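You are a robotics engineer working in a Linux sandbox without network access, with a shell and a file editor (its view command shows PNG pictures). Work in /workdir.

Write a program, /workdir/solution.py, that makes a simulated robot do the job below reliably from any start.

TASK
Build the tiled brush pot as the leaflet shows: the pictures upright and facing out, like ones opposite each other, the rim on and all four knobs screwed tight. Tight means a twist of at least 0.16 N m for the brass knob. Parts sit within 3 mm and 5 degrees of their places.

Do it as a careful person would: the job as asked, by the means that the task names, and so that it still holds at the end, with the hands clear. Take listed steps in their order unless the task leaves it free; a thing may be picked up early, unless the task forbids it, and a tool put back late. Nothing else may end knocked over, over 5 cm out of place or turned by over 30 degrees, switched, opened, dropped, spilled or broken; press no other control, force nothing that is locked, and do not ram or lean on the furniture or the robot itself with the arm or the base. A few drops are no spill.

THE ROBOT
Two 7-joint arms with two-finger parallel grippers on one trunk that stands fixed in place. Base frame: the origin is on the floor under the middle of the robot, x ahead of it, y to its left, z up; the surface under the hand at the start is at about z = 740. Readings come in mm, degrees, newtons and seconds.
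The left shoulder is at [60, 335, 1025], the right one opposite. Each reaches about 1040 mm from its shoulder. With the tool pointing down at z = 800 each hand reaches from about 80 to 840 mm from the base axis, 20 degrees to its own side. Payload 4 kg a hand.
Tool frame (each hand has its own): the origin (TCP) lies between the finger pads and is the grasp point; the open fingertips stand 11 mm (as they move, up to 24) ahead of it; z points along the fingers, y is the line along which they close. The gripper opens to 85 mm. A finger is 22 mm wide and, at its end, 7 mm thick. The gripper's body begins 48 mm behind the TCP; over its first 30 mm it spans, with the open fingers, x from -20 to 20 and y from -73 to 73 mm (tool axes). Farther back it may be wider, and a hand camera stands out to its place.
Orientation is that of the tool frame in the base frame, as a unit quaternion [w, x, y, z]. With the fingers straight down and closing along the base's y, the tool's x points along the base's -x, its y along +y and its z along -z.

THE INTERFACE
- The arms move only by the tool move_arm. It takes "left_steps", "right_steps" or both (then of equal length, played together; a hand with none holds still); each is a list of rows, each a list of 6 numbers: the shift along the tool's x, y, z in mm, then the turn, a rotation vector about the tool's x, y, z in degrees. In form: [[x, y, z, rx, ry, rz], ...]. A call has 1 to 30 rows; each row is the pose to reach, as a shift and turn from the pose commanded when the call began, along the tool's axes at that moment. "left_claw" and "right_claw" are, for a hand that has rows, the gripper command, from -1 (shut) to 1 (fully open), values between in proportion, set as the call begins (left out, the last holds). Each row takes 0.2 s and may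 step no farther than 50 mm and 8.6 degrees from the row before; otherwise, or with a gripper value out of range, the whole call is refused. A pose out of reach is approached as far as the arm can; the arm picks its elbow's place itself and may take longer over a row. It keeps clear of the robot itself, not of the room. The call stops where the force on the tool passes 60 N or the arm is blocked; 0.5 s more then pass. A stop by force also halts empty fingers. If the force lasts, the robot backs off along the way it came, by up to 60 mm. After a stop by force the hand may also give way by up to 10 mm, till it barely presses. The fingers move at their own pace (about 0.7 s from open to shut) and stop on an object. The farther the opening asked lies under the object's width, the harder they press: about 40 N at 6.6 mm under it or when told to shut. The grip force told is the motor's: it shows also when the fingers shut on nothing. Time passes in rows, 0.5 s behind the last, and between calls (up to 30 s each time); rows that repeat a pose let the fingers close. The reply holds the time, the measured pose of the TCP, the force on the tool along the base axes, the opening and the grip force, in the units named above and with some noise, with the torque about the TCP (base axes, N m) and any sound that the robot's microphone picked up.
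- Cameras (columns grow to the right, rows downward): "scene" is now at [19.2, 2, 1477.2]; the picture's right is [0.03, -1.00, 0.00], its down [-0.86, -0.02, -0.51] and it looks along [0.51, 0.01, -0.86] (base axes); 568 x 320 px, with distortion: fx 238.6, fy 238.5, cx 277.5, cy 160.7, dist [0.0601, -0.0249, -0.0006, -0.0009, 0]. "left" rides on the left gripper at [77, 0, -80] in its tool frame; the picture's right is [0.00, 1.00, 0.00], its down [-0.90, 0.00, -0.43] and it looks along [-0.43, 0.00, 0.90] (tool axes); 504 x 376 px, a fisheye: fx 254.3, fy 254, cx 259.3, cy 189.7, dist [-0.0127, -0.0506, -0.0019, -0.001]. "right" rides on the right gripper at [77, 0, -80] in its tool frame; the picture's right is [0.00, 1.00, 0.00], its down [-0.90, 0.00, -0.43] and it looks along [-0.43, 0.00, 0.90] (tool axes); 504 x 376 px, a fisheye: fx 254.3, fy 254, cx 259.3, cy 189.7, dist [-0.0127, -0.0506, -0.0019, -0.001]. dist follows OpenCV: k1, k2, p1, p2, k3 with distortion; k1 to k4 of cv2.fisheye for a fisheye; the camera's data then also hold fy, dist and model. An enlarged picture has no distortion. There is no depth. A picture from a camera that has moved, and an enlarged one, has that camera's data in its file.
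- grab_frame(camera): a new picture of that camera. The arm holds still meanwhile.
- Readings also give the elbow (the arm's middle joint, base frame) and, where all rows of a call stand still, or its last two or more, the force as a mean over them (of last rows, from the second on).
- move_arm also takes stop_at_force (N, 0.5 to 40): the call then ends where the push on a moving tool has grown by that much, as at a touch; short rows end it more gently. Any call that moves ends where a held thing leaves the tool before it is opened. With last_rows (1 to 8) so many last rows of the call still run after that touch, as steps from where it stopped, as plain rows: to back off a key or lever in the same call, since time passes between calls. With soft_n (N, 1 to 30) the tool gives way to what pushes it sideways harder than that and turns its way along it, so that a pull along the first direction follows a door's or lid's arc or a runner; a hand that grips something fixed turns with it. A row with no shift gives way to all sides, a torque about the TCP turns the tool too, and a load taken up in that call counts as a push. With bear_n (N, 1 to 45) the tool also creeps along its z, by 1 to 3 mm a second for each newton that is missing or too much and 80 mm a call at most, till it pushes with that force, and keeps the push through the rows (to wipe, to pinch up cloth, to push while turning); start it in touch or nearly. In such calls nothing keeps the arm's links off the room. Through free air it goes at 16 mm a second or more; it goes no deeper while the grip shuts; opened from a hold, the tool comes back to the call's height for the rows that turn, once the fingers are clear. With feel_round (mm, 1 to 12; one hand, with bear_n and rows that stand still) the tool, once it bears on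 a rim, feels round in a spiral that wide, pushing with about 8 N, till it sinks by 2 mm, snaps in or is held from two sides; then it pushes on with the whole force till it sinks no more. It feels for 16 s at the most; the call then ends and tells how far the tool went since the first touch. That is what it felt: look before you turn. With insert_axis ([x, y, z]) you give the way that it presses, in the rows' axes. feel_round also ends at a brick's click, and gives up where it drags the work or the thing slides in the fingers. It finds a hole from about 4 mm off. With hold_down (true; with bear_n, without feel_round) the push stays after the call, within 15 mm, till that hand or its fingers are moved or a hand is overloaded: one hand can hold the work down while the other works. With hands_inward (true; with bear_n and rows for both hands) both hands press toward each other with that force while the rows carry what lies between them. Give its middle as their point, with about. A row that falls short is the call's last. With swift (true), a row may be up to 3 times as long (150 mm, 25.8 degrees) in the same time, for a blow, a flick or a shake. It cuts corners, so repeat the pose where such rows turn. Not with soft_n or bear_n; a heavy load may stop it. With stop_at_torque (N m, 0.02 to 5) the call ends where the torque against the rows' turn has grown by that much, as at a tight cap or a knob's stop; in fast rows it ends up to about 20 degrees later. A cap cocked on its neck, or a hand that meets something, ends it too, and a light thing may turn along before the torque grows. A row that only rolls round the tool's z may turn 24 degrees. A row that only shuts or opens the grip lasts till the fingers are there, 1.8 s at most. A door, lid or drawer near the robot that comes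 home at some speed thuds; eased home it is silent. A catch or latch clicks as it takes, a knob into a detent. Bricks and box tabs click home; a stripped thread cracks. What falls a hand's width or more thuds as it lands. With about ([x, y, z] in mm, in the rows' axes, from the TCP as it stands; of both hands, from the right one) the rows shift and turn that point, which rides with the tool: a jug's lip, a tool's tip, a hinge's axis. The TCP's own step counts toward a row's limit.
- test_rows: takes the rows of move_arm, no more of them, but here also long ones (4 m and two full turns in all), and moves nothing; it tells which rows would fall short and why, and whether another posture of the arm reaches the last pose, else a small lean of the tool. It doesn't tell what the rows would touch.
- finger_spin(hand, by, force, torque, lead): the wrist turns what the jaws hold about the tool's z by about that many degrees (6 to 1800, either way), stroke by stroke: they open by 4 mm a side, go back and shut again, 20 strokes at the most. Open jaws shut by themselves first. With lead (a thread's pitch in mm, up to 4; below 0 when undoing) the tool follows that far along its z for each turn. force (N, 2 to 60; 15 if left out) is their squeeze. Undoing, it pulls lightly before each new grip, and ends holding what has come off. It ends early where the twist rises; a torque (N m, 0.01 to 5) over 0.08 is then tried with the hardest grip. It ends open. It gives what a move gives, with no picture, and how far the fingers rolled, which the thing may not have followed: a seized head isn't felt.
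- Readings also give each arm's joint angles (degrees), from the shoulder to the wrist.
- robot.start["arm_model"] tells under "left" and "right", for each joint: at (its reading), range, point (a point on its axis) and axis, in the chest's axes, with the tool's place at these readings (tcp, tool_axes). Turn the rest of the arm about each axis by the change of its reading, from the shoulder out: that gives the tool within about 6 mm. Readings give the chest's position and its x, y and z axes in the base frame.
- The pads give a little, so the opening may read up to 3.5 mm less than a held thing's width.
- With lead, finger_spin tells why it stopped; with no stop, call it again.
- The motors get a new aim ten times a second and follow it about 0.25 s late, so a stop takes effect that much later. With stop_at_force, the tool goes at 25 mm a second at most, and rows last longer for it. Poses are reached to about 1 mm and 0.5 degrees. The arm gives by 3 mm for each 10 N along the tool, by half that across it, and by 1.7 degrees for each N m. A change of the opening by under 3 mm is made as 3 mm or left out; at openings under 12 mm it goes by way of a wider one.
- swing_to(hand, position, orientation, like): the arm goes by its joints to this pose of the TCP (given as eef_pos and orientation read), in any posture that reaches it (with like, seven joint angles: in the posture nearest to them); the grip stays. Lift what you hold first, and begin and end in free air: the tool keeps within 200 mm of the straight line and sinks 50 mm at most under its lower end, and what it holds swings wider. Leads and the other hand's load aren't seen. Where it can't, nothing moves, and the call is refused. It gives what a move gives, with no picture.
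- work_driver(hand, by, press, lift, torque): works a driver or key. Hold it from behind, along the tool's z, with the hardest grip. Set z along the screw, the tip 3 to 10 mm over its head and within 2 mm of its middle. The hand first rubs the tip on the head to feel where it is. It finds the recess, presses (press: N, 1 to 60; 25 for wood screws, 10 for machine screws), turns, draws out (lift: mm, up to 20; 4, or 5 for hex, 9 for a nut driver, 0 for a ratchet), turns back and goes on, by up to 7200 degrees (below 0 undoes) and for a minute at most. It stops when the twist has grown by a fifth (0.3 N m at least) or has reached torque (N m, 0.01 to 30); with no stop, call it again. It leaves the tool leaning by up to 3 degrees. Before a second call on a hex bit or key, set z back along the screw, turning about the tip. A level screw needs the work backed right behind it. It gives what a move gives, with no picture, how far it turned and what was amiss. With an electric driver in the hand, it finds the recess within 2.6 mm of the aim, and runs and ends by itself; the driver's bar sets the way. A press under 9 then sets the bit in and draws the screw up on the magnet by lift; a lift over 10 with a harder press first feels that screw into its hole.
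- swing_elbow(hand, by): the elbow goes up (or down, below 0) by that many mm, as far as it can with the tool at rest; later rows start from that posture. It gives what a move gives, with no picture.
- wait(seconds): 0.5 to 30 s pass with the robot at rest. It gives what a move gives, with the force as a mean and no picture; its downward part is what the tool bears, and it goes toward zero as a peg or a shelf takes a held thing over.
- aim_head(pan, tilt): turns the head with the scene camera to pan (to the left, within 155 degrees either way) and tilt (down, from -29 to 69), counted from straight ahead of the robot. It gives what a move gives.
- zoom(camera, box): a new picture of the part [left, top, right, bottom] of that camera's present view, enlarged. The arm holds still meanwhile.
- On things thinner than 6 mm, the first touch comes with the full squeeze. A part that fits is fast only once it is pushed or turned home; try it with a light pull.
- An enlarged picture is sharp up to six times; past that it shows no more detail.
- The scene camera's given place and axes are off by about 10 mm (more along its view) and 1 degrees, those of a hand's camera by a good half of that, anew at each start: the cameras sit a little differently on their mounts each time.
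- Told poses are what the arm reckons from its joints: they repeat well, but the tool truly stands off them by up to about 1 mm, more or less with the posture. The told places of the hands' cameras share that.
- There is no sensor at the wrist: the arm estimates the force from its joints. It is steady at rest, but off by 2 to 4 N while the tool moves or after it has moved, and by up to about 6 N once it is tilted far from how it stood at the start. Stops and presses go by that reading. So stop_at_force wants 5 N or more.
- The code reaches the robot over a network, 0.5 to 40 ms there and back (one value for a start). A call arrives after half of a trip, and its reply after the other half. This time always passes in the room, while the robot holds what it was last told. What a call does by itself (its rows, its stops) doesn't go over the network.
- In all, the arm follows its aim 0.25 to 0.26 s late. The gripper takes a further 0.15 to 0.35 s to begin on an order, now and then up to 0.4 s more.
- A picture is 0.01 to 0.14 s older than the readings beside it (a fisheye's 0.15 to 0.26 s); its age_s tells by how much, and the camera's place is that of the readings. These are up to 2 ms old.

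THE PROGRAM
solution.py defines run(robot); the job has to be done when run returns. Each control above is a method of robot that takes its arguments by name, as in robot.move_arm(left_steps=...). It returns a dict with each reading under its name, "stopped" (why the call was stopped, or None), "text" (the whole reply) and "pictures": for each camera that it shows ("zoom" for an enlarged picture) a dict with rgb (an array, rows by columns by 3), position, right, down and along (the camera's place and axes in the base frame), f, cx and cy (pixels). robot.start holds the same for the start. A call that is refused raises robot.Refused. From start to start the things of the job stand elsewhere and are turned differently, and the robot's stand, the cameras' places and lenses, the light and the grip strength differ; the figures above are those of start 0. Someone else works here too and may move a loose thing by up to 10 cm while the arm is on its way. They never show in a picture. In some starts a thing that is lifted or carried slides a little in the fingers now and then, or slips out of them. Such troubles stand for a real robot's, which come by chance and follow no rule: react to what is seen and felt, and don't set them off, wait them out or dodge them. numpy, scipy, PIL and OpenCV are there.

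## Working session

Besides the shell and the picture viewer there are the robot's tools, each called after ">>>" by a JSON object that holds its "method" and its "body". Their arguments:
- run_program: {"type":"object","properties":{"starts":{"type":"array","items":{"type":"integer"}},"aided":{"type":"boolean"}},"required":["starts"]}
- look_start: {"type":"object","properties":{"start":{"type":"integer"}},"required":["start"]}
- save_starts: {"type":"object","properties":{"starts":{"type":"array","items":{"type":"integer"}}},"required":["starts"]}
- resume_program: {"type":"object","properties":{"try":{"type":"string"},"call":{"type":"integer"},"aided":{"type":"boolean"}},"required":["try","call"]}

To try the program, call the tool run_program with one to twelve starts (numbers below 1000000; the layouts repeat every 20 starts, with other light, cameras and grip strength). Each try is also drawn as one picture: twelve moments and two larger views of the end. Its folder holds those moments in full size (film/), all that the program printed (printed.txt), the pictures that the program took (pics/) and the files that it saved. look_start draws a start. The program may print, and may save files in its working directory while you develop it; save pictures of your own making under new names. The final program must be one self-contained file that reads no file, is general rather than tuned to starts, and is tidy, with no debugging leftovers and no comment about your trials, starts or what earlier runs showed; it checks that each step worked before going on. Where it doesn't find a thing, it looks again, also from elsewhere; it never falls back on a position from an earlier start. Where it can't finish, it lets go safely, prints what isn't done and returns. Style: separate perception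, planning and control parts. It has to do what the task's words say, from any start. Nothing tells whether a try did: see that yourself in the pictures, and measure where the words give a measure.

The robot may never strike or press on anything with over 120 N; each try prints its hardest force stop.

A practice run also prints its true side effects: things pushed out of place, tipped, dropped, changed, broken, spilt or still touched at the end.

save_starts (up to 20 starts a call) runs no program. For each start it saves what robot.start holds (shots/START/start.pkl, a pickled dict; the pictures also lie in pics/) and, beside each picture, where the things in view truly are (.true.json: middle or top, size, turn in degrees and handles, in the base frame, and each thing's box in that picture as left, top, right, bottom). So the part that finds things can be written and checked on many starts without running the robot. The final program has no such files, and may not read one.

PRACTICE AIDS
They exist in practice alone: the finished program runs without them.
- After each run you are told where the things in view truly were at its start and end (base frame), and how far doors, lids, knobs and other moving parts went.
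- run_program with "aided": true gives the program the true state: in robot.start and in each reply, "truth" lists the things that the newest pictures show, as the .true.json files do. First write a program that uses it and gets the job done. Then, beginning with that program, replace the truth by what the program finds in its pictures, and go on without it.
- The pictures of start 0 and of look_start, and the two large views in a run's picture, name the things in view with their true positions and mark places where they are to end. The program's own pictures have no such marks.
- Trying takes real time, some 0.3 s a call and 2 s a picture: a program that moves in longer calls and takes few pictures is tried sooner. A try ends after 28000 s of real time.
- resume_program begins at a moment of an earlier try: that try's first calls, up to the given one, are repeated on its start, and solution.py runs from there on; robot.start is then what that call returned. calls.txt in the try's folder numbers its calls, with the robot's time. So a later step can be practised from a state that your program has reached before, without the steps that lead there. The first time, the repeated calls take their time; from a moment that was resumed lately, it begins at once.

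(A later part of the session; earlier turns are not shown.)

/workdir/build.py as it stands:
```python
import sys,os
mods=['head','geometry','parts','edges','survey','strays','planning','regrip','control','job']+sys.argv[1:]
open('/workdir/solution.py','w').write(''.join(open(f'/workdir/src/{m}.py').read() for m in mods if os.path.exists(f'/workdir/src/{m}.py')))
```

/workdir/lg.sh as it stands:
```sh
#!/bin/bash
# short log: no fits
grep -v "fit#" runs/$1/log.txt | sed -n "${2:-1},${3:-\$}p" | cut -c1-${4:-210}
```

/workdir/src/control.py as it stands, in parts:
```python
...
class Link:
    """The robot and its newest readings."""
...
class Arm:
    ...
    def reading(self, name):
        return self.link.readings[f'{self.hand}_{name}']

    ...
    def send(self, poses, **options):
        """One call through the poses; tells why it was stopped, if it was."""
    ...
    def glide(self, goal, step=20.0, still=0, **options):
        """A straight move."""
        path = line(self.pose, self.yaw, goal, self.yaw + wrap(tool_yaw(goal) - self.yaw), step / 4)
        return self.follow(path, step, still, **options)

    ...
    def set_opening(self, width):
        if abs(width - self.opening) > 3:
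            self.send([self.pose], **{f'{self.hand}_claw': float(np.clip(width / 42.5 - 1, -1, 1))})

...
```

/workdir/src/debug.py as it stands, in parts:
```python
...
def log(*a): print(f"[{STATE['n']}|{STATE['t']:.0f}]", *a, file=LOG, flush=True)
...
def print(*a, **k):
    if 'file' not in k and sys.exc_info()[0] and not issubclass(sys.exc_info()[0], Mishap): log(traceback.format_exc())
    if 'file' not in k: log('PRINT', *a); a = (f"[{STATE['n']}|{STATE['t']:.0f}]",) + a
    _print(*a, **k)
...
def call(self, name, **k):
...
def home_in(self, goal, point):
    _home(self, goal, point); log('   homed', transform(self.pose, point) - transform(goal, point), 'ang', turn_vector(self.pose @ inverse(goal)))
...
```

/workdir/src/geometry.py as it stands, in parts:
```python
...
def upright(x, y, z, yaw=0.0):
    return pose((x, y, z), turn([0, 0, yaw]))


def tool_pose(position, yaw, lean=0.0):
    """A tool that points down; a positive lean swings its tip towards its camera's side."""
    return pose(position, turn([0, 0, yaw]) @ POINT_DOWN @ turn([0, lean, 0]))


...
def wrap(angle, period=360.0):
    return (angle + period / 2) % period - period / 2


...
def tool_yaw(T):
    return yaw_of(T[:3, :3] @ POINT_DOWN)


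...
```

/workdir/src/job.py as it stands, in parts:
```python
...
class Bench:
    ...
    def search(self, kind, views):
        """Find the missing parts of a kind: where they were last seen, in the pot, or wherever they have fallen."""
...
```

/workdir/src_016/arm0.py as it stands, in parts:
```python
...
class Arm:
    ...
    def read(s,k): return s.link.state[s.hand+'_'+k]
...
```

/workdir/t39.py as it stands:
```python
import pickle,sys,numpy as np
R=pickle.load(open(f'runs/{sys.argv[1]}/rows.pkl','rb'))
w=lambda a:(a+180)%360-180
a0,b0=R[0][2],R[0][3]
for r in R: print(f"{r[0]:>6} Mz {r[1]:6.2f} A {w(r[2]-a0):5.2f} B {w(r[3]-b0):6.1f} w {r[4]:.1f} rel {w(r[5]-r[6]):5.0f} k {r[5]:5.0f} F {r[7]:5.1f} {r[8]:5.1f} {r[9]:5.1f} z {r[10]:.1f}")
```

```bash
cd /workdir; python t39.py 030_start65 | awk 'NR<12 || NR%2==0' | cut -c1-100; ./lg.sh 029_start65 395 460 230 | grep -v 'fit#\|homed' | cut -c1-260
```

```text
  rest Mz  -0.15 A  0.00 B    0.0 w 21.2 rel    37 k  -139 F   1.9   0.7   1.2 z 896.3
  rest Mz  -0.14 A  0.00 B    0.0 w 21.2 rel    37 k  -139 F   1.8   0.7   1.3 z 896.3
  rest Mz  -0.16 A  0.00 B    0.0 w 21.2 rel    37 k  -139 F   2.0   0.3   0.7 z 896.3
  rest Mz  -0.17 A  0.00 B    0.0 w 21.2 rel    37 k  -139 F   2.1   0.1   0.5 z 896.3
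   0.5 Mz  -0.13 A  0.00 B    0.0 w 21.2 rel    37 k  -139 F   2.2   0.0   0.7 z 896.3
   1.0 Mz  -0.15 A -0.02 B    1.4 w 20.8 rel    38 k  -137 F   2.4  -0.5   0.8 z 896.3
   1.5 Mz  -0.16 A -0.02 B    1.4 w 20.8 rel    38 k  -137 F   2.2  -0.3   0.9 z 896.3
   2.0 Mz  -0.16 A -0.02 B    1.9 w 20.8 rel    37 k  -137 F   1.5   0.0   0.9 z 896.3
   1.0 Mz  -0.18 A -0.13 B    1.4 w 20.8 rel    38 k  -137 F   0.9   0.5   0.3 z 896.3
   0.0 Mz  -0.36 A -0.36 B   -0.1 w 20.8 rel    39 k  -137 F  -0.2  -0.7   0.7 z 896.3
  -1.0 Mz  -0.34 A -0.25 B   -1.1 w 20.8 rel    40 k  -137 F   0.5  -1.9   0.1 z 896.3
  -2.0 Mz  -0.36 A -0.13 B   -1.9 w 20.8 rel    41 k  -137 F  -0.6  -1.4   0.5 z 896.3
  -4.0 Mz  -0.31 A -0.13 B   -4.1 w 20.8 rel    43 k  -137 F  -1.5  -0.8   0.8 z 896.3
  -6.0 Mz  -0.31 A -0.13 B   -6.3 w 20.8 rel    45 k  -137 F  -1.3  -1.0   0.4 z 896.3
  -8.0 Mz  -0.25 A -0.13 B   -8.0 w 20.8 rel    47 k  -137 F   0.4  -1.3  -0.4 z 896.2
 -10.0 Mz  -0.25 A -0.13 B   -9.9 w 20.8 rel    49 k  -137 F  -0.9  -0.9  -0.5 z 896.2
 -12.0 Mz  -0.26 A -0.13 B  -12.0 w 20.8 rel    52 k  -136 F   0.1  -1.1  -0.4 z 896.2
 -14.0 Mz  -0.24 A -0.13 B  -14.3 w 20.8 rel    54 k  -136 F  -0.1  -0.8  -0.4 z 896.1
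 -16.0 Mz  -0.22 A -0.02 B  -16.0 w 20.8 rel    57 k  -135 F   0.5  -1.5  -0.5 z 896.1
 -18.0 Mz  -0.23 A -0.02 B  -17.7 w 20.8 rel    59 k  -135 F  -0.1  -1.1  -0.5 z 896.1
 -20.0 Mz  -0.20 A  0.00 B  -19.9 w 20.8 rel    61 k  -135 F   0.1  -1.5  -0.5 z 896.1
 -22.0 Mz  -0.24 A  0.00 B  -21.9 w 20.4 rel    63 k  -135 F  -0.1  -1.3  -0.5 z 896.1
 -24.0 Mz  -0.20 A -0.02 B  -24.0 w 20.4 rel    65 k  -135 F   0.4  -1.1  -0.5 z 896.1
 -26.0 Mz  -0.21 A -0.02 B  -26.0 w 20.4 rel    67 k  -135 F   0.1  -0.1  -0.7 z 896.2
 -28.0 Mz  -0.17 A -0.02 B  -28.0 w 20.4 rel    69 k  -135 F   1.1  -1.9  -0.7 z 896.2
 -30.0 Mz  -0.17 A -0.02 B  -30.2 w 20.4 rel    72 k  -134 F   0.3  -1.6  -0.7 z 896.2
 -32.0 Mz  -0.21 A -0.02 B  -32.0 w 20.8 rel    74 k  -134 F   0.8  -1.8  -0.8 z 896.2
 -34.0 Mz  -0.17 A -0.02 B  -33.7 w 20.8 rel    76 k  -134 F   0.8  -2.1  -0.6 z 896.2
 -36.0 Mz  -0.15 A -0.02 B  -35.6 w 20.8 rel    78 k  -134 F   0.0  -1.2  -0.8 z 896.2
 -38.0 Mz  -0.18 A -0.02 B  -37.8 w 20.8 rel    80 k  -134 F   1.1  -2.7  -0.8 z 896.3
 -40.0 Mz  -0.16 A -0.02 B  -40.3 w 20.8 rel    82 k  -134 F   1.1  -1.5  -0.7 z 896.3
 -42.0 Mz  -0.17 A  0.00 B  -42.2 w 20.8 rel    84 k  -134 F   0.2  -0.5  -0.7 z 896.4
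 -44.0 Mz  -0.20 A  0.00 B  -44.3 w 20.8 rel    86 k  -134 F   0.5  -1.4  -0.7 z 896.4
 -42.0 Mz  -0.19 A  0.11 B  -42.1 w 20.8 rel    84 k  -134 F   2.2  -0.5  -0.7 z 896.4
 -40.0 Mz  -0.20 A  0.11 B  -39.9 w 20.8 rel    82 k  -134 F   2.5  -0.7  -0.7 z 896.4
 -38.0 Mz  -0.19 A  0.11 B  -37.4 w 20.8 rel    80 k  -134 F   2.3  -1.1  -0.7 z 896.4
 -36.0 Mz  -0.18 A  0.11 B  -36.3 w 20.8 rel    79 k  -134 F   2.5  -0.8  -0.7 z 896.4
 -34.0 Mz  -0.24 A  0.11 B  -33.8 w 20.8 rel    77 k  -134 F   2.5  -1.0  -0.5 z 896.4
 -32.0 Mz  -0.21 A  0.11 B  -32.1 w 20.8 rel    74 k  -134 F   2.4  -0.9  -0.6 z 896.3
 -30.0 Mz  -0.21 A  0.11 B  -30.2 w 20.8 rel    73 k  -134 F   3.1   0.4  -0.6 z 896.3
 -28.0 Mz  -0.20 A  0.11 B  -28.0 w 20.8 rel    70 k  -134 F   1.6   0.5  -0.6 z 896.3
 -26.0 Mz  -0.17 A  0.11 B  -25.7 w 20.8 rel    68 k  -134 F   2.6  -0.2  -0.5 z 896.3
 -24.0 Mz  -0.17 A  0.11 B  -24.1 w 20.8 rel    67 k  -133 F   2.8  -0.5  -0.6 z 896.3
 -22.0 Mz  -0.18 A  0.11 B  -21.9 w 20.8 rel    66 k  -133 F   1.9   1.0  -0.6 z 896.3
 -20.0 Mz  -0.23 A  0.11 B  -20.3 w 20.8 rel    64 k  -133 F   2.3   0.3  -0.6 z 896.3
 -18.0 Mz  -0.17 A  0.00 B  -18.2 w 20.8 rel    61 k  -133 F   2.2   1.5  -0.6 z 896.3
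 -16.0 Mz  -0.13 A  0.11 B  -15.7 w 20.8 rel    59 k  -133 F   2.4   1.4  -0.5 z 896.2
 -14.0 Mz  -0.13 A  0.00 B  -14.1 w 20.8 rel    57 k  -133 F   2.2   1.0  -0.6 z 896.2
 -12.0 Mz  -0.17 A  0.11 B  -12.0 w 20.8 rel    55 k  -133 F   2.8   0.9   0.0 z 896.2
 -10.0 Mz  -0.17 A  0.11 B  -10.4 w 20.8 rel    54 k  -132 F   2.8   1.3   0.0 z 896.2
  -8.0 Mz  -0.16 A  0.11 B   -7.9 w 20.8 rel    52 k  -132 F   2.7   1.3  -0.2 z 896.2
  -6.0 Mz  -0.21 A  0.11 B   -6.3 w 20.8 rel    50 k  -132 F   3.5   0.6  -0.5 z 896.2
  -4.0 Mz  -0.10 A  0.23 B   -4.4 w 20.8 rel    49 k  -132 F   3.2   1.8  -0.2 z 896.2
  -2.0 Mz  -0.23 A  0.23 B   -1.8 w 20.8 rel    48 k  -131 F   3.6   1.5  -0.2 z 896.2
   0.0 Mz  -0.16 A  0.23 B    0.2 w 20.8 rel    45 k  -131 F   3.7   1.9  -0.2 z 896.2
   2.0 Mz  -0.19 A  0.23 B    2.1 w 20.8 rel    44 k  -131 F   3.7   2.2   0.1 z 896.2
   4.0 Mz  -0.16 A  0.23 B    4.1 w 20.8 rel    43 k  -130 F   3.5   2.5   0.2 z 896.2
   6.0 Mz  -0.13 A  0.34 B    5.8 w 20.8 rel    41 k  -130 F   3.6   2.1   0.1 z 896.2
   8.0 Mz  -0.26 A  0.34 B    8.3 w 20.8 rel    39 k  -130 F   3.5   1.9   0.0 z 896.2
  10.0 Mz  -0.20 A  0.34 B   10.0 w 20.8 rel    38 k  -129 F   3.6   2.1   0.0 z 896.2
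  12.0 Mz  -0.20 A  0.34 B   11.9 w 20.8 rel    37 k  -128 F   3.0   2.9   0.5 z 896.1
  14.0 Mz  -0.04 A  0.45 B   13.7 w 20.8 rel    36 k  -127 F   2.5   3.5   0.3 z 896.1
  16.0 Mz  -0.12 A  0.34 B   15.9 w 21.2 rel    35 k  -126 F   1.9   3.5   0.6 z 896.1
  14.0 Mz  -0.13 A  0.11 B   14.0 w 21.2 rel    34 k  -127 F   1.3   3.5   0.4 z 896.1
  12.0 Mz   0.00 A  0.00 B   12.0 w 20.8 rel    35 k  -129 F   1.7   1.8  -0.1 z 896.3
  10.0 Mz  -0.07 A  0.00 B   10.1 w 20.8 rel    35 k  -131 F   1.0   0.5  -0.2 z 896.3
   8.0 Mz  -0.09 A -0.13 B    8.0 w 20.8 rel    35 k  -133 F  -0.5  -0.3  -0.3 z 896.2
   6.0 Mz   0.05 A -0.13 B    5.8 w 20.8 rel    36 k  -134 F  -1.7  -0.5  -0.4 z 896.2
   4.0 Mz  -0.04 A -0.13 B    4.0 w 20.4 rel    37 k  -135 F  -2.6   0.0   0.1 z 896.3
   2.0 Mz  -0.12 A -0.25 B    2.1 w 20.4 rel    39 k  -135 F  -2.3   0.1   1.0 z 896.3
   0.0 Mz  -0.17 A -0.25 B    0.0 w 20.4 rel    41 k  -135 F  -2.0   0.0   0.1 z 896.3
  open Mz  -0.15 A  0.23 B   -0.0 w 37.6 rel    41 k  -135 F   0.2   2.2   0.1 z 896.3
  open Mz  -0.15 A  0.23 B   -0.0 w 37.6 rel    41 k  -135 F   0.2   2.2   0.1 z 896.3
[370|559]       move_a r 24 {'stop_at_torque': 0.3} [418.2 -95.1 899.9] F [0.4 1.3 1.4] w 20.8 g 28.0 j [ 70  33  56 104 -33  59 -94] Mz 0.03  | knob [ -0.2   0.1 -17.9] z873 y153 t0 base[-177.0]
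[371|560]       move_a r 1 {'right_claw': -0.10588235294117643} [417.9 -96.4 898.6] F [-0.1 -1.8 -0.1] w 37.6 g 0.0 j [ 70  33  56 104 -32  59 -94] Mz 0.05  | knob [  0.1   1.4 -16.6] z873 y153 t0 base[-177.0]
[372|566]       move_a r 24 {} [418.5 -95.2 900.5] F [ 0.  -1.3 -1.3] w 37.6 g 0.0 j [ 24  26 -12 102   7  52 136] Mz -0.08  | knob [ -0.5   0.2 -18.5] z873 y153 t0 base[-177.0]
[373|566]       move_a r 1 {} [418.6 -95.8 898.7] F [-0.7 -0.8 -1.2] w 37.6 g 0.0 j [ 24  26 -12 102   7  52 136] Mz -0.07  | knob [ -0.6   0.8 -16.7] z873 y153 t0 base[-177.0]
[374|568]       move_a r 1 {'right_claw': -1.0} [418.6 -95.8 898.9] F [-0.6 -2.3  0.1] w 20.8 g 28.0 j [ 23  26 -12 102   7  51 136] Mz -0.06  | knob [ -0.6   0.8 -16.9] z873 y153 t0 base[-177.0]
[375|576]       move_a r 24 {'stop_at_torque': 0.3} [418.5 -95.3 898.4] F [ 0.3 -0.6 -0.1] w 20.8 g 28.0 j [ 70  34  56 103 -33  60 -93] Mz 0.1  | knob [ -0.5  -0.7 -17.4] z872 y-116 t0 base[-177.0]
[376|578]       move_a r 1 {'right_claw': -0.10588235294117643} [418.5 -96.2 898.9] F [-0.8 -0.4 -0.6] w 37.6 g 0.0 j [ 70  34  56 103 -33  60 -93] Mz 0.1  | knob [ -0.5   0.2 -17.9] z872 y-116 t0 base[-177.0]
[377|584]       move_a r 24 {} [417.8 -94.8 898.5] F [-1.9 -0.4 -0.5] w 37.6 g 0.0 j [ 23  26 -14 102   8  51 135] Mz 0.11  | knob [  0.2  -1.2 -17.5] z872 y-116 t0 base[-177.0]
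[378|584]       move_a r 1 {} [418.4 -96.4 898.6] F [-0.9 -2.5  0.4] w 37.6 g 0.0 j [ 22  26 -14 102   8  51 136] Mz -0.05  | knob [ -0.4   0.4 -17.6] z872 y-116 t0 base[-177.0]
[379|585]       move_a r 1 {} [418.9 -95.3 898.6] F [ 1.  -1.5  0. ] w 37.6 g 0.0 j [ 24  26 -12 102   7  52 136] Mz 0.0  | knob [ -0.9  -0.7 -17.6] z872 y-116 t0 base[-177.0]
[380|586]       move_a r 1 {} [418.9 -95.3 898.6] F [-0.3 -0.1  0.1] w 37.6 g 0.0 j [ 23  26 -13 102   7  52 137] Mz 0.03  | knob [ -0.9  -0.7 -17.6] z872 y-116 t0 base[-177.0]
[381|586]       move_a r 1 {} [418.3 -95.9 899.8] F [-0.3 -0.6 -1. ] w 37.6 g 0.0 j [ 23  26 -12 102   7  52 136] Mz -0.02  | knob [ -0.3  -0.1 -18.8] z872 y-116 t0 base[-177.0]
[382|588]       move_a r 1 {'right_claw': -1.0} [418.2 -95.9 899.4] F [-1.1  0.2 -1.3] w 20.8 g 28.0 j [ 24  26 -12 102   7  52 136] Mz -0.06  | knob [ -0.2  -0.1 -18.4] z872 y-116 t0 base[-177.0]
[383|596]       move_a r 24 {'stop_at_torque': 0.3} [418.1 -95.1 898.7] F [-0.1  2.6  1.4] w 20.8 g 28.0 j [ 70  34  57 104 -33  59 -93] Mz -0.06  | knob [ -0.1   0.1 -17.7] z871 y-26 t0 base[-177.0]
[384|597]       move_a r 1 {'right_claw': -0.10588235294117643} [417.7 -96.4 897.5] F [ 0.9 -0.7 -1. ] w 37.6 g 0.0 j [ 70  34  57 104 -33  59 -93] Mz 0.02  | knob [  0.3   1.4 -16.5] z871 y-26 t0 base[-177.0]
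[385|603]       move_a r 24 {} [419.  -95.1 898.4] F [-0.4 -0.9 -1.1] w 37.6 g 0.0 j [ 23  26 -13 102   7  51 137] Mz -0.04  | knob [ -1.    0.1 -17.4] z871 y-26 t0 base[-177.0]
[386|604]       move_a r 1 {} [418.6 -95.4 898.6] F [ 1.3 -1.4 -1.4] w 37.6 g 0.0 j [ 24  26 -12 102   7  52 136] Mz -0.03  | knob [ -0.6   0.4 -17.6] z871 y-26 t0 base[-177.0]
[387|605]       move_a r 1 {'right_claw': -1.0} [418.5 -95.6 898.4] F [ 0.3 -1.9 -1.1] w 20.8 g 28.0 j [ 24  26 -12 102   7  52 136] Mz -0.01  | knob [ -0.5   0.6 -17.4] z871 y-26 t0 base[-177.0]
[388|611]       move_a r 24 {'stop_at_torque': 0.3} [418.3 -95.1 898. ] F [-0.8 -1.9  2.4] w 20.8 g 27.0 j [ 70  34  56 104 -33  59 -94] Mz 0.02  | knob [ -0.3   0.1 -18. ] z870 y64 t0 base[-177.0]
[389|612]       move_a r 1 {'right_claw': -0.10588235294117643} [418.1 -95.4 896.3] F [-0.7 -0.9 -1.4] w 37.6 g 0.0 j [ 70  34  56 104 -33  59 -94] Mz 0.09  | knob [ -0.1   0.4 -16.3] z870 y64 t0 base[-177.0]
[390|613]       move_a r 4 {} [418.5 -96.  952.2] F [-0.1 -0.2 -1. ] w 37.6 g 0.0 j [ 72  30  59  99 -27  67 -98] Mz 0.04  
[390|613] < screw 
[390|613] < do_step 
[390|613] > do_step ('twist', None, [3])
[390|613] > screw (3, Screwing(turned=1620.3780459172624, run_down=True, snug=False, tight=False))
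[391|618]       move_a r 19 {} [418.6 -95.5 951.9] F [ 0.8 -1.5 -1. ] w 37.6 g 0.0 j [ 50  22  25  98 -11  61  19] Mz 0.03  
[392|622]       move_a r 21 {} [418.2 -96.1 951.3] F [-0.8 -1.8 -0.8] w 37.6 g 0.0 j [ 29  21  -4  98   2  60 141] Mz 0.05  
[395|624]       move_a r 3 {} [416.8 -94.5 913. ] F [ 0.3 -1.2 -1. ] w 37.6 g 0.0 j [ 29  24  -5 101   2  54 140] Mz 0.06  | knob [  1.2  -0.5 -33. ] z870 y64 t0 base[-177.0]
[396|625]       move_a r 3 {} [416.7 -94.5 897.5] F [-0.3 -1.1  0.3] w 37.6 g 0.0 j [ 30  25  -3 103   1  51 142] Mz 0.28  | knob [  1.3  -0.5 -17.5] z870 y64 t0 base[-177.0]
[397|633]       finger r 0 {'by': 120, 'torque': 0.2, 'lead': 1.0} [418.8 -94.4 897.4] F [ 0.4 -0.7 -0.5] w 31.6 g 0.0 j [ 37  25   6 103  -3  51  27] Mz 0.08  | knob [ -0.8  -0.6 -17.4] z870 y-56 t0 base[-177.0]
[397|633]    ! finger_spin ['fingers rolled: 120.0', 'strokes: 2']
[398|642]       finger r 0 {'by': 120, 'torque': 0.2, 'lead': 1.0} [418.6 -96.8 897.1] F [-0.4 -1.1 -0.4] w 31.6 g 0.0 j [ 52  27  27 104 -15  52 -81] Mz 0.14  | knob [ -0.6   1.8 -18.1] z870 y-176 t0 base[-177.0]
[398|642]    ! finger_spin ['fingers rolled: 120.0', 'strokes: 2']
[399|650]       finger r 0 {'by': 120, 'torque': 0.2, 'lead': 1.0} [416.9 -95.8 897.1] F [ 0.6 -1.6 -0.9] w 31.6 g 0.0 j [  76   40   69  105  -42   65 -175] Mz 0.12  | knob [  1.1   0.8 -18.1] z869 y64 t0 base[-177.0]
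[399|650]    ! finger_spin ['fingers rolled: 120.0', 'strokes: 2']
[400|662]       finger r 0 {'by': 15, 'torque': 0.2, 'lead': 1.0} [417.8 -96.1 897.1] F [ 1.3 -1.4 -0.5] w 31.6 g 0.0 j [  69   33   55  104  -32   58 -138] Mz 0.08  | knob [  0.2   1.1 -18.1] z869 y50 t0 base[-177.0]
[400|662]    ! finger_spin ['fingers rolled: 15.0', 'strokes: 1']
[401|667]       finger r 0 {'by': 15, 'torque': 0.2, 'lead': 1.0} [417.4 -96.3 896.8] F [ 1.  -1.9 -1.7] w 32.8 g 0.0 j [  71   34   58  105  -34   59 -151] Mz 0.06  | knob [  0.6   0.3 -17.8] z869 y35 t0 base[-177.0]
[401|667]    ! finger_spin ['fingers rolled: 15.0', 'strokes: 1']
[402|672]       finger r 0 {'by': 15, 'torque': 0.2, 'lead': 1.0} [417.3 -96.4 896.6] F [-0.2 -1.5  0.1] w 32.8 g 0.0 j [  73   36   62  104  -37   61 -163] Mz 0.11  | knob [  0.7   0.4 -17.6] z869 y20 t0 base[-177.0]
[402|672]    ! finger_spin ['fingers rolled: 15.0', 'strokes: 1']
[403|677]       finger r 0 {'by': 15, 'torque': 0.2, 'lead': 1.0} [417.1 -96.2 896.8] F [ 0.5 -1.1 -1.9] w 32.8 g 0.0 j [  75   38   66  105  -40   63 -175] Mz -0.06  | knob [ -0.1   1.2 -17.8] z869 y5 t0 base[-177.0]
[403|677]    ! finger_spin ['fingers rolled: 15.0', 'strokes: 1']
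[404|689]       finger r 0 {'by': 15, 'torque': 0.2, 'lead': 1.0} [417.5 -96.2 896.8] F [ 1.  -2.3  0.2] w 32.8 g 0.0 j [  68   32   52  104  -31   57 -138] Mz 0.05  | knob [ -0.5   1.2 -17.8] z869 y-10 t0 base[-177.0]
[404|689]    ! finger_spin ['fingers rolled: 15.0', 'strokes: 1']
[405|694]       finger r 0 {'by': 15, 'torque': 0.2, 'lead': 1.0} [417.4 -96.1 896.9] F [ 0.4 -0.6 -1. ] w 32.8 g 0.0 j [  70   34   56  105  -33   59 -151] Mz 0.02  | knob [ -0.4   1.1 -17.9] z869 y-25 t0 base[-177.0]
[405|694]    ! finger_spin ['fingers rolled: 15.0', 'strokes: 1']
[406|699]       finger r 0 {'by': 15, 'torque': 0.2, 'lead': 1.0} [417.5 -96.  896.9] F [ 1.1 -1.5 -0.6] w 32.8 g 0.0 j [  72   36   60  104  -36   61 -163] Mz 0.04  | knob [ -0.5   1.  -17.9] z869 y-40 t0 base[-177.0]
[406|699]    ! finger_spin ['fingers rolled: 15.0', 'strokes: 1']
[407|704]       finger r 0 {'by': 15, 'torque': 0.2, 'lead': 1.0} [417.  -95.8 896.9] F [ 0.4 -1.8 -0.3] w 32.8 g 0.0 j [  74   38   65  105  -39   63 -175] Mz 0.05  | knob [  0.    0.8 -17.9] z869 y-56 t0 base[-177.0]
[407|704]    ! finger_spin ['fingers rolled: 15.0', 'strokes: 1']
[408|716]       finger r 0 {'by': 15, 'torque': 0.2, 'lead': 1.0} [417.6 -95.8 897.2] F [ 0.  -1.4 -0.8] w 32.8 g 0.0 j [  67   32   51  104  -30   57 -138] Mz -0.08  | knob [ -0.6   0.8 -18.2] z869 y-70 t0 base[-176.0]
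[408|716]    ! finger_spin ['fingers rolled: 15.0', 'strokes: 1']
[409|721]       finger r 0 {'by': 15, 'torque': 0.2, 'lead': 1.0} [417.6 -95.8 897.3] F [-0.5 -1.7 -0.7] w 31.6 g 0.0 j [  69   33   55  104  -32   58 -151] Mz 0.05  | knob [ -0.6   0.8 -18.3] z869 y-85 t0 base[-176.0]
[409|721]    ! finger_spin ['fingers rolled: 15.0', 'strokes: 1']
[410|726]       finger r 0 {'by': 15, 'torque': 0.2, 'lead': 1.0} [417.7 -95.7 897.3] F [ 0.4 -0.7 -0.8] w 31.6 g 0.0 j [  71   35   59  104  -35   60 -163] Mz 0.15  | knob [ -0.7   0.7 -19.3] z869 y-99 t0 base[-176.0]
[410|726]    ! finger_spin ['fingers rolled: 15.0', 'strokes: 1']
[411|732]       finger r 0 {'by': 15, 'torque': 0.2, 'lead': 1.0} [417.6 -95.7 897.3] F [ 0.7 -1.3 -1.6] w 31.6 g 0.0 j [  74   37   64  104  -38   62 -175] Mz 0.01  | knob [ -0.6   0.7 -19.3] z869 y-114 t0 base[-176.0]
[411|732]    ! finger_spin ['fingers rolled: 15.0', 'strokes: 1']
[412|744]       finger r 0 {'by': 15, 'torque': 0.2, 'lead': 1.0} [417.6 -95.6 897.4] F [-0.3 -0.9 -1.6] w 31.2 g 0.0 j [  67   32   51  104  -30   57 -137] Mz -0.06  | knob [ -0.6   0.6 -19.4] z869 y-118 t0 base[-176.0]
[412|744]    ! finger_spin ['fingers rolled: 15.0', 'strokes: 1']
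[413|749]       finger r 0 {'by': 15, 'torque': 0.2, 'lead': 1.0} [417.7 -95.6 897.5] F [ 0.1 -1.6 -1. ] w 31.6 g 0.0 j [  69   33   55  104  -32   58 -150] Mz 0.0  | knob [ -0.7   0.6 -19.5] z869 y-126 t0 base[-176.0]
```

```bash
cd /workdir; grep -v 'fit#\|homed' runs/029_start65/log.txt | awk -F'[][|]' '$2>=412 && $2<=456' | cut -c1-250; cat lg.sh
```

```text
[412|744]       finger r 0 {'by': 15, 'torque': 0.2, 'lead': 1.0} [417.6 -95.6 897.4] F [-0.3 -0.9 -1.6] w 31.2 g 0.0 j [  67   32   51  104  -30   57 -137] Mz -0.06  | knob [ -0.6   0.6 -19.4] z869 y-118 t0 base[-176.0]
[412|744]    ! finger_spin ['fingers rolled: 15.0', 'strokes: 1']
[413|749]       finger r 0 {'by': 15, 'torque': 0.2, 'lead': 1.0} [417.7 -95.6 897.5] F [ 0.1 -1.6 -1. ] w 31.6 g 0.0 j [  69   33   55  104  -32   58 -150] Mz 0.0  | knob [ -0.7   0.6 -19.5] z869 y-126 t0 base[-176.0]
[413|749]    ! finger_spin ['fingers rolled: 15.0', 'strokes: 1']
[414|750]       move_a r 1 {'right_claw': -0.10588235294117643} [417.7 -95.6 897.5] F [ 0.  -1.5 -1.1] w 37.6 g 0.0 j [  69   33   55  104  -32   58 -150] Mz 0.01  | knob [ -0.7   0.6 -19.5] z869 y-126 t0 base[-176.0]
[415|751]       move_a r 4 {} [417.3 -95.2 952. ] F [ 0.5 -1.7 -0.3] w 37.6 g 0.0 j [  72   29   58  100  -27   66 -154] Mz 0.05  
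[415|751] < screw 
[415|751] < do_step 
[415|751] > do_step ('twist', None, [3])
[415|751] > screw (3, Screwing(turned=2190.378045917262, run_down=True, snug=False, tight=False))
[416|756]       move_a r 23 {} [417.8 -95.5 951.5] F [ 1.1 -1.7 -2. ] w 37.6 g 0.0 j [ 44  21  16  98  -6  61 -12] Mz -0.03  
[417|762]       move_a r 25 {} [417.  -94.1 951.1] F [ 0.6 -2.3 -1.2] w 37.6 g 0.0 j [ 19  22 -19  97   8  60 135] Mz 0.1  
[420|764]       move_a r 4 {} [415.8 -95.  910.7] F [-0.4 -1.5 -1. ] w 37.6 g 0.0 j [ 20  26 -18 101  10  54 134] Mz 0.02  | knob [  1.2   0.  -32.7] z869 y-126 t0 base[-176.0]
[421|765]       move_a r 3 {} [416.3 -94.6 895.4] F [ 0.6 -2.1 -0.9] w 37.6 g 0.0 j [ 20  27 -18 102  10  52 133] Mz 0.13  | knob [  0.7  -0.4 -17.4] z869 y-126 t0 base[-176.0]
[422|770]       finger r 0 {'by': 15, 'torque': 0.2, 'lead': 1.0} [416.2 -95.2 896.8] F [ 0.6 -1.5 -1. ] w 32.8 g 0.0 j [ 20  27 -17 102   9  52 119] Mz -0.04  | knob [  0.8   0.2 -18.8] z869 y-130 t0 base[-176.0]
[422|770]    ! finger_spin ['fingers rolled: 15.0', 'strokes: 1']
[423|781]       finger r 0 {'by': 15, 'torque': 0.2, 'lead': 1.0} [416.2 -94.9 896.8] F [ 0.5 -2.5 -0.7] w 31.6 g 0.0 j [ 21  27 -16 102   9  52 113] Mz 0.03 STOP | knob [  0.8  -0.1 -18.8] z869 y-137 t0 base[-176.0]
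[423|781]    ! finger_spin ['fingers rolled: 1.0', 'strokes: 2', 'stopped: the twist at the wrist rose to the torque asked for']
[424|793]       finger r 0 {'by': 15, 'torque': 0.2, 'lead': 1.0} [415.9 -94.7 896.9] F [ 1.2 -1.9 -0.7] w 31.6 g 0.0 j [ 21  27 -16 102   8  51 111] Mz 0.04 STOP | knob [  1.1  -0.3 -18.9] z869 y-139 t0 base[-176.0]
[424|793]    ! finger_spin ['fingers rolled: 1.0', 'strokes: 2', 'stopped: the twist at the wrist rose to the torque asked for']
[425|794]       move_a r 1 {'right_claw': -0.10588235294117643} [415.9 -94.7 896.9] F [ 1.2 -1.8 -0.7] w 37.6 g 0.0 j [ 21  27 -16 102   8  51 111] Mz 0.04  | knob [  1.1  -0.3 -18.9] z869 y-139 t0 base[-176.0]
[426|795]       move_a r 4 {} [415.8 -94.9 952.6] F [ 0.3 -1.6 -2.1] w 37.6 g 0.0 j [ 20  22 -17  97   7  61 112] Mz -0.01  
[426|795] < screw 
[426|795] < do_step 
[426|795] > do_step ('twist', None, [3])
[426|795] > screw (3, Screwing(turned=2207.378045917262, run_down=True, snug=True, tight=False))
[427|797]       move_a r 7 {} [416.8 -94.7 950.2] F [ 0.  -1.6 -0.3] w 37.6 g 0.0 j [ 16  23 -23  97  10  60 133] Mz 0.02  
[430|799]       move_a r 3 {} [415.1 -94.7 910. ] F [ 1.2 -1.3 -0.9] w 37.6 g 0.0 j [ 17  26 -23 101  12  54 131] Mz 0.07  | knob [  1.9  -0.3 -32. ] z869 y-139 t0 base[-176.0]
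[431|800]       move_a r 3 {} [416.5 -94.7 896.6] F [ 0.  -1.   0.4] w 37.6 g 0.0 j [ 17  27 -22 102  13  52 131] Mz 0.16  | knob [  0.5  -0.3 -18.6] z869 y-139 t0 base[-176.0]
[432|801]       move_a r 1 {} [416.4 -94.6 896.7] F [ 0.  -1.   0.5] w 37.6 g 0.0 j [ 17  27 -22 102  13  52 131] Mz 0.16  | knob [  0.6  -0.4 -18.7] z869 y-139 t0 base[-176.0]
[433|802]       move_a r 1 {'right_claw': -1.0} [416.8 -95.4 896.5] F [ 0.5 -4.5  0.1] w 22.0 g 28.0 j [ 17  27 -22 102  13  52 130] Mz 0.16  | knob [  0.2   0.4 -18.5] z869 y-139 t0 base[-176.0]
[434|803]       move_a r 1 {'right_claw': -0.11529411764705877} [416.9 -94.4 896.9] F [ 1.1 -2.3 -0.4] w 38.0 g 0.0 j [ 17  28 -22 102  13  52 131] Mz 0.2  | knob [  0.1  -0.6 -18.9] z869 y-139 t0 base[-176.0]
[435|804]       move_a r 3 {} [416.4 -94.7 896.8] F [-0.8 -1.8 -0.9] w 38.0 g 0.0 j [ 18  27 -20 102  12  52 124] Mz 0.24  | knob [  0.6  -0.3 -18.8] z869 y-139 t0 base[-176.0]
[436|805]       move_a r 1 {'right_claw': -1.0} [416.2 -95.  896.3] F [ 0.2 -2.4 -0.5] w 21.6 g 27.0 j [ 18  27 -20 102  12  52 124] Mz 0.22  | knob [  0.8   0.  -18.3] z869 y-139 t0 base[-177.0]
[437|807]       move_a r 1 {'right_claw': -0.11529411764705877} [416.2 -94.9 896.3] F [ 0.  -2.3 -0.5] w 37.6 g 0.0 j [ 18  27 -20 102  12  52 124] Mz 0.22  | knob [  0.8  -0.1 -18.3] z869 y-139 t0 base[-177.0]
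[438|808]       move_a r 3 {} [416.3 -94.6 896.3] F [ 0.4 -1.2 -1.3] w 37.6 g 0.0 j [ 19  27 -19 102  10  51 117] Mz 0.09  | knob [  0.7  -0.4 -18.3] z869 y-139 t0 base[-177.0]
[439|809]       move_a r 1 {'right_claw': -1.0} [416.1 -94.9 896.5] F [-0.4 -2.2 -0.7] w 21.2 g 28.0 j [ 19  27 -19 102  10  51 117] Mz 0.09  | knob [  0.9  -0.1 -18.5] z869 y-139 t0 base[-177.0]
[440|810]       move_a r 1 {'right_claw': -0.11529411764705877} [416.1 -94.9 896.5] F [ 0.3 -1.1 -1.1] w 37.2 g 0.0 j [ 19  27 -19 102  10  51 117] Mz 0.13  | knob [  0.9  -0.1 -18.5] z869 y-139 t0 base[-177.0]
[441|811]       move_a r 3 {} [416.8 -95.  896.7] F [ 0.6 -0.9 -1.6] w 37.2 g 0.0 j [ 22  26 -15 103   8  51 111] Mz 0.03  | knob [  0.2   0.  -18.7] z869 y-139 t0 base[-177.0]
[442|812]       move_a r 1 {'right_claw': -1.0} [416.8 -95.1 896.7] F [ 0.8 -0.7 -1.5] w 20.8 g 28.0 j [ 22  26 -15 103   8  51 111] Mz 0.03  | knob [  0.2   0.1 -18.7] z869 y-139 t0 base[-177.0]
[443|813]       move_a r 1 {'right_claw': -0.11529411764705877} [416.8 -95.1 896.7] F [ 0.5 -0.9 -1.6] w 37.6 g 0.0 j [ 22  26 -15 103   8  51 111] Mz 0.03  | knob [  0.2   0.1 -18.7] z869 y-139 t0 base[-177.0]
[444|814]       move_a r 3 {} [416.6 -94.5 896.6] F [-0.7 -0.6 -1.3] w 37.6 g 0.0 j [ 23  26 -13 102   7  51 104] Mz -0.09  | knob [  0.4  -0.5 -18.6] z869 y-139 t0 base[-177.0]
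[445|816]       move_a r 1 {'right_claw': -1.0} [416.5 -94.6 896.6] F [-1.8 -1.7  0.2] w 21.2 g 28.0 j [ 23  26 -13 102   7  51 104] Mz -0.07  | knob [  0.5  -0.4 -18.6] z869 y-139 t0 base[-177.0]
[446|817]       move_a r 1 {'right_claw': -0.11529411764705877} [416.5 -94.6 896.6] F [-0.9 -0.8 -0.7] w 37.2 g 0.0 j [ 23  26 -13 102   7  51 104] Mz -0.09  | knob [  0.5  -0.4 -18.6] z869 y-139 t0 base[-177.0]
[447|818]       move_a r 3 {} [416.6 -94.8 896.4] F [-0.6 -0.3  0.2] w 37.2 g 0.0 j [ 25  26 -11 102   6  51  97] Mz 0.12  | knob [  0.4  -0.2 -18.4] z869 y-139 t0 base[-177.0]
[448|819]       move_a r 1 {'right_claw': -1.0} [416.6 -94.6 896.5] F [ 0.  -0.1  0. ] w 21.6 g 28.0 j [ 25  26 -11 102   6  51  97] Mz 0.15  | knob [  0.4  -0.4 -18.5] z869 y-139 t0 base[-177.0]
[449|820]       move_a r 1 {'right_claw': -0.11529411764705877} [416.6 -94.7 896.6] F [-0.3 -0.5 -0.2] w 38.0 g 0.0 j [ 25  26 -11 102   6  51  97] Mz 0.14  | knob [  0.4  -0.3 -18.6] z869 y-139 t0 base[-177.0]
[450|822]       move_a r 4 {} [416.6 -94.5 896.8] F [ 0.7 -0.9 -1.2] w 38.0 g 0.0 j [ 22  26 -15 102   9  51 111] Mz 0.1  | knob [  0.4  -0.5 -18.8] z869 y-139 t0 base[-177.0]
[451|823]       move_a r 1 {'right_claw': -1.0} [416.4 -94.6 896.8] F [ 0.4 -1.4 -1.1] w 20.8 g 28.0 j [ 22  26 -15 102   9  51 111] Mz 0.05  | knob [  0.6  -0.4 -18.8] z869 y-139 t0 base[-177.0]
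[452|827]       move_a r 15 {'bear_n': 12.0} [417.  -94.7 893.6] F [-1.7 -2.7 10.7] w 21.6 g 28.0 j [ 24  26 -12 103   7  50 100] Mz 0.25  | knob [  0.   -0.3 -15.6] z869 y-140 t0 base[-177.0]
[453|827]       move_a r 1 {} [417.  -94.7 893.4] F [-0.1 -1.3  3.6] w 21.6 g 27.0 j [ 24  26 -12 103   7  50 100] Mz 0.25  | knob [  0.   -0.3 -15.4] z869 y-140 t0 base[-177.0]
[454|828]       move_a r 1 {'right_claw': -0.10588235294117643} [416.  -94.6 891. ] F [ 0.2  0.1 -0.3] w 38.4 g 0.0 j [ 24  26 -12 103   7  50 100] Mz 0.2  | knob [  1.   -0.4 -13. ] z869 y-140 t0 base[-177.0]
[455|830]       move_a r 4 {} [416.4 -94.5 946.4] F [-0.5 -1.2 -1.9] w 38.4 g 0.0 j [ 23  22 -14  98   6  59 101] Mz -0.03  | knob [  0.6  -0.5 -68.4] z869 y-140 t0 base[-177.0]
[455|830] < screw 
[455|830] < do_step 
[455|830] > do_step ('knob', None, [0, 1, 2])
[455|830] > pick ('right', 'knob', array([ 576.2, -430. ,  739.8]), 2, 'tilt', 0)
[456|835]       move_a r 12 {} [ 575.6 -430.5  947.7] F [ 0.2 -2.2 -0.2] w 38.4 g 0.0 j [-4 33 10 78 -5 68 76] Mz -0.13  
#!/bin/bash
# short log: no fits
grep -v "fit#" runs/$1/log.txt | sed -n "${2:-1},${3:-\$}p" | cut -c1-${4:-210}
```

```bash
cd /workdir; cat > t40.py <<'E'
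import sys,re,glob
for d in sys.argv[1:]:
  for f in sorted(glob.glob(f'runs/{d}*/log.txt')):
    print(f)
    cur=None; out=[]; prev=None
    L=open(f).read().split('\n')
    for i,l in enumerate(L):
        m=re.search(r'> screw \((\d), Screwing\(turned=([\d.]+), run_down=(\w+), snug=(\w+)',l)
        if m:
            if m[3]=='False':
                if out: print('   ',' '.join(out[-13:]))
                out=[]; prev=None
            continue
        m=re.search(r"(finger|move_a) (\w) \d+ (\{.*?\}).* g ([\d.]+) j.*knob \[.*?\] z\d+ y(-?\d+) t\d+ base\[(-?\d+)",l)
        if m and (m[1]=='finger' or 'bear' in m[3] or 'stop_at_torque' in m[3]):
            k,b=int(m[5]),int(m[6]); rel=k-b
            if prev is not None and (m[1]=='finger' or 'bear' in m[3]):
                w=lambda a:(a+180)%360-180
                out.append(f"{'T'+m[2]+m[4][:2]+':' if 'bear' in m[3] else ''}{-w(rel-prev[0])}{'/'+str(-w(b-prev[1])) if abs(w(b-prev[1]))>1 else ''}{'!' if 'STOP' in l else ''}"+(f" rel{w(rel)}" if 'bear' in m[3] else ''))
            prev=(rel,b)
    print('   ',' '.join(out[-13:]))
E
python t40.py 029 028 027 | cut -c1-150
```

```text
runs/029_start60/log.txt
    15 15 15 19 15 15 15 15 8 8 9! 3! Tr36:5 rel-22
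    15 15 16 16 15 15 15 5 10 0 4! 3! Tr36:3 rel146
    15 15 15 18 15 15 15 15 10 6 10! 3! Tr35:3/4 rel-147
    15 15 15 15 19 15 15 15 8 13 9! 3! Tr36:0 rel120
runs/029_start61/log.txt
    16 14 15 15 15 15 11 3 15! 0 3! 2! Tr32:0 rel8
    15 15 15 15 15 14 15 16 15 15 9! 3! Tr32:0 rel-62
    15 14 15 15 15 15 15 4 9 1 5! 4! Tr32:3 rel54
    15 16 14 7 14 15 15 15 15 0 11! 3! Tr31:0 rel-88
runs/029_start62/log.txt
    15 15 15 15 15 15 15 15 9 4 8! 3! Tl28:2 rel-177
    15 15 15 15 15 15 15 15 15 5 13! 2! Tr28:-1 rel55
    15 15 16 14 16 15 16 15 3 13 4! 4! Tr27:0 rel-120
    15 15 14 15 15 15 15 15 15 16 16! 1! Tr28:1 rel29
runs/029_start63/log.txt
    15 15 14 15 15 15 15 15 15 13 5! 1! Tr27:1 rel-91
    14 16 14 15 15 15 15 15 15 13 6! 2! Tr27:1 rel40
    15 15 15 15 15 8 9! 1 1 0 0! 0! Tr27:6 rel-92
    15 15 15 17 15 15 15 15 15 8 8! 2! Tr27:3 rel63
runs/029_start64/log.txt
    15 16 15 16 15 10 14 15 14 0 8! 3! Tr38:10 rel151
    15 15 15 14 15 16 14 16 15 15 11! 2! Tl38:3 rel21
    15 13 9 15 15 14 13 7 6 0 8! 6! Tr38:4 rel88
    15 14 15 15 15 15 15 11 14! 3 1! 1! Tr38:0 rel88
runs/029_start65/log.txt
    15 15 16 15 15 14 15 4 8 4 7! 2! Tr28:0 rel37
    15 15 15 15 15 13 16 15 15 12 8! 3! Tr28:1 rel62
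    15 15 15 15 18 15 16 15 0 0 4! 3! Tr28:1 rel-85
    15 14 15 15 15 15 15 15 15 15 19! 3! Tr28:0 rel-35
runs/028_start41/log.txt
    
runs/028_start45/log.txt
    
runs/028_start50/log.txt
    
runs/028_start56/log.txt
    
runs/027_start40/log.txt
    
runs/027_start43/log.txt
    
runs/027_start46/log.txt
    
runs/027_start49/log.txt
    
```

```bash
cd /workdir; grep -n "def screwing_poses" -A22 src/planning.py; grep -n "STROKE\b" src/planning.py | head; grep -n "HANDLING = " -B14 -A8 src/planning.py
cat > src/exp7.py <<'E'
def _run(robot):
    link = Link(robot); A = Arm(link, 'right')
    def truth(r, name): return [t for t in r.get('truth') or STATE['truth'] if t['name'] == name]
    r = link.call('zoom', camera='scene', box=[100, 0, 500, 320])
    k = max(truth(r, 'brass knob'), key=lambda t: t['centre'][2]); kp = np.array(k['centre'], float)
    log('KNOB', k)
    def state():
        r = link.call('wait', seconds=0.5)
        kk = min(truth(r, 'brass knob'), key=lambda t: np.linalg.norm(t['centre'] - kp)); b = truth(r, 'pot base')[0]
        return kk, b
    def note(tag):
        kk, b = state(); log('NOTE', tag, 'rel', wrap(kk['yaw'] - b['yaw']), 'base', b['yaw'], 'w', A.opening, 'g', A.reading('grip_force'))
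    y0 = tool_yaw(A.pose)
    def onto(off=0, z=896.0):
        A.set_opening(32); kk, b = state()
        yaw = y0 + wrap(kk['yaw'] - y0, 30) + off
        g = tool_pose(np.r_[kk['centre'][:2], z], yaw); A.glide(g); A.home_in(g, np.zeros(3))
    def twist(deg, rows, **o):
        A.set_opening(0); w = A.opening
        A.send([A.pose @ upright(0, 0, 0, a) for a in np.linspace(0, deg, rows + 1)[1:]], **o); log('NOTE   w0', w, 'Mz', A.reading('moment')[2])
    note('start')
    for i in range(3): onto(); twist(12, 6); note('slow')
    for i in range(3): onto(); twist(20, 1); note('quick')
    for i in range(2): onto(6); twist(20, 4); note('early')
    for i in range(2): onto(0, 894.0); twist(12, 3); note('deep')
    for i in range(2): onto(0, 902.0); twist(12, 3); note('shallow')
    for tq in (0.3, 0.3, 0.45, 0.45, 1.0):
        onto(); r = link.call('finger_spin', hand='right', by=15, force=60, torque=tq, lead=1.0); note(f"spin {tq} {r['fingers rolled']} {r['stopped']}")
    for i in range(2): onto(); twist(45, 2); note('long')
    A.set_opening(38)
E
python build.py debug exp7
```

```text
331:def screwing_poses(hand, knob):
332-    """The tool's poses at the start and end of a long tightening stroke on a knob that sits on a rod."""
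333-    tool = knob.pose @ tool_pose((0, 0, 2.5 + fingertip_reach(HANDLING['knob'].width)), 0)
334-    middle = bearing(wrist_offset(hand, tool)) + SIDES[hand] * 172
335-    return [tool_pose(tool[:3, 3], middle + side * STROKE / 2) for side in (1, -1)]
336-
337-
338-def plan_screwing(arms, knob, busy_hand):
339-    """The arm that best reaches a knob on the pot, and its stroke."""
340-    strokes = [(arm, screwing_poses(arm.hand, knob)) for arm in arms]
341-    return min(strokes, key=lambda option: (option[0].hand != busy_hand)
342-               + strain(option[0].hand, raised(option[1][0], HANDLING['knob'].look_from)))
16:STROKE = 270.0  # of the wrist, in screwing
335:    return [tool_pose(tool[:3, 3], middle + side * STROKE / 2) for side in (1, -1)]
17-
18-
19-@dataclass
20-class Handling:
21-    """How a kind of part is gripped and put in; heights in millimetres."""
22-    width: float
23-    opening: float
24-    look_from: float  # over the grasp
25-    lift: float  # that frees it from its holder
26-    slide: float  # that it can make in the fingers without falling out
27-    entry: float  # over its seat, where it first meets the pot
28-    hover: float  # over its seat, where it is well above the rods
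29-
30-
31:HANDLING = {
32-    'post': Handling(24.0, 46, 52, 35, 30, ROD_TIP - SOCKET_FLOOR, ROD_TIP - SOCKET_FLOOR + 11),
33-    'tile': Handling(7.0, 30, 54, 40, 29, SOCKET_FLOOR + POST_HEIGHT - PLATE_TOP, ROD_TIP - PLATE_TOP + 11),
34-    'rim': Handling(25.0, 48, 70, 25, 8, ROD_TIP - RIM_SEAT, ROD_TIP - RIM_SEAT + 15),
35-    'knob': Handling(21.2, 38, 55, 20, 8, KNOB_SINK, KNOB_SINK + 22),
36-}
37-
38-
39-def shoulder(hand):
```

>>> {"method": "resume_program", "body": {"try": "029_start65", "call": 455, "aided": true}}

```text
start 65: the program ran to its end; ended at 1000 s after 147 calls; force stops 0; side effects: none; picture: runs/031_start65/film.png
truly, at the start (base frame, mm): pot base middle [468.0, -141.0, 809.0], turned -176.0 degrees; grooved post middle [382.0, 62.0, 804.0], turned -111.0 degrees; tall fish tile middle [426.0, -306.0, 802.0], turned -89.0 degrees; grooved post middle [441.0, 41.0, 804.0], turned -21.0 degrees; tall flower tile middle [488.0, -305.0, 802.0], turned -89.0 degrees; grooved post middle [499.0, 19.0, 804.0], turned -111.0 degrees; tall fish tile middle [550.0, -304.0, 802.0], turned -89.0 degrees; grooved post middle [557.0, -3.0, 804.0], turned 159.0 degrees; tall flower tile middle [612.0, -303.0, 802.0], turned -89.0 degrees; square rim middle [432.0, 276.0, 746.0], turned -37.0 degrees; brass knob middle [551.0, -480.0, 749.0], turned 73.0 degrees; brass knob middle [578.0, -431.0, 749.0], turned -154.0 degrees; brass knob middle [447.0, -509.0, 749.0], turned 159.0 degrees; brass knob middle [667.0, -458.0, 749.0], turned 129.0 degrees; tile rack middle [519.0, -305.0, 759.0], turned -89.0 degrees; peg stand middle [470.0, 30.0, 757.0], turned -111.0 degrees
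truly, at the end (base frame, mm): pot base middle [463.0, -136.0, 809.0], turned -177.0 degrees; grooved post middle [506.0, -89.0, 804.0], turned -177.0 degrees; tall fish tile middle [508.0, -134.0, 807.0], turned 93.0 degrees; grooved post middle [420.0, -182.0, 804.0], turned 3.0 degrees; tall flower tile middle [462.0, -91.0, 807.0], turned -177.0 degrees; grooved post middle [416.0, -93.0, 804.0], turned -88.0 degrees; tall fish tile middle [418.0, -137.0, 807.0], turned -87.0 degrees; grooved post middle [511.0, -178.0, 804.0], turned 92.0 degrees; tall flower tile middle [465.0, -180.0, 807.0], turned 2.0 degrees; square rim middle [463.0, -135.0, 863.0], turned -87.0 degrees; brass knob middle [551.0, -480.0, 749.0], turned 73.0 degrees; brass knob middle [578.0, -431.0, 749.0], turned -154.0 degrees; brass knob middle [416.0, -93.0, 878.0], turned -143.0 degrees; brass knob middle [667.0, -458.0, 749.0], turned 129.0 degrees; peg stand middle [470.0, 30.0, 757.0], turned -111.0 degrees; tile rack middle [519.0, -305.0, 759.0], turned -89.0 degrees
end t 999.8 calls 145 pictures 0 cpu 1 MB 108
```

```bash
cd /workdir; grep 'NOTE\|KNOB\|Trace' runs/031_start65/log.txt | cut -c1-400
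```

```text
[1|830] KNOB {'name': 'brass knob', 'centre': [417.0, -95.0, 878.0], 'size': [22.0, 22.0, 19.0], 'yaw': -140.0, 'tilt': 0, 'foot_top_z': [869.0, 888.0]}
[2|831] NOTE start rel 37.0 base -177.0 w 38.4 g 0.1
[8|838] NOTE   w0 22.0 Mz -0.09
[9|839] NOTE slow rel 37.0 base -177.0 w 21.6 g 27.8
[18|848] NOTE   w0 22.0 Mz 0.26
[19|849] NOTE slow rel 37.0 base -177.0 w 21.6 g 28.0
[25|856] NOTE   w0 22.0 Mz 0.09
[26|857] NOTE slow rel 37.0 base -177.0 w 21.6 g 28.4
[33|863] NOTE   w0 22.0 Mz 0.01
[34|864] NOTE quick rel 37.0 base -177.0 w 20.8 g 27.7
[40|870] NOTE   w0 22.0 Mz -0.14
[41|871] NOTE quick rel 37.0 base -177.0 w 20.8 g 28.0
[50|880] NOTE   w0 22.0 Mz -0.01
[51|881] NOTE quick rel 38.0 base -177.0 w 20.8 g 27.9
[60|890] NOTE   w0 21.6 Mz 0.18
[61|891] NOTE early rel 38.0 base -177.0 w 21.2 g 28.0
[70|900] NOTE   w0 21.6 Mz -0.01
[71|901] NOTE early rel 37.0 base -177.0 w 21.2 g 27.4
[77|907] NOTE   w0 22.0 Mz 0.0
[78|908] NOTE deep rel 37.0 base -177.0 w 21.6 g 27.2
[84|915] NOTE   w0 22.0 Mz 0.11
[85|916] NOTE deep rel 38.0 base -177.0 w 21.2 g 27.9
[91|923] NOTE   w0 22.0 Mz -0.08
[92|924] NOTE shallow rel 38.0 base -177.0 w 21.6 g 27.5
[98|930] NOTE   w0 22.0 Mz -0.05
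[99|931] NOTE shallow rel 37.0 base -177.0 w 21.6 g 27.4
[105|941] NOTE spin 0.3 15.0 None rel 37.0 base -177.0 w 33.1 g 0.1
[110|951] NOTE spin 0.3 15.0 None rel 37.0 base -177.0 w 33.1 g 0.1
[118|963] NOTE spin 0.45 15.0 None rel 37.0 base -177.0 w 33.1 g 0.1
[123|973] NOTE spin 0.45 15.0 None rel 37.0 base -177.0 w 33.1 g 0.0
[128|982] NOTE spin 1.0 15.0 None rel 37.0 base -177.0 w 33.1 g 0.0
[133|987] NOTE   w0 22.0 Mz 0.09
[134|988] NOTE long rel 34.0 base -177.0 w 22.0 g 28.0
[143|998] NOTE   w0 22.0 Mz 0.09
[144|999] NOTE long rel 34.0 base -177.0 w 22.0 g 27.5
```

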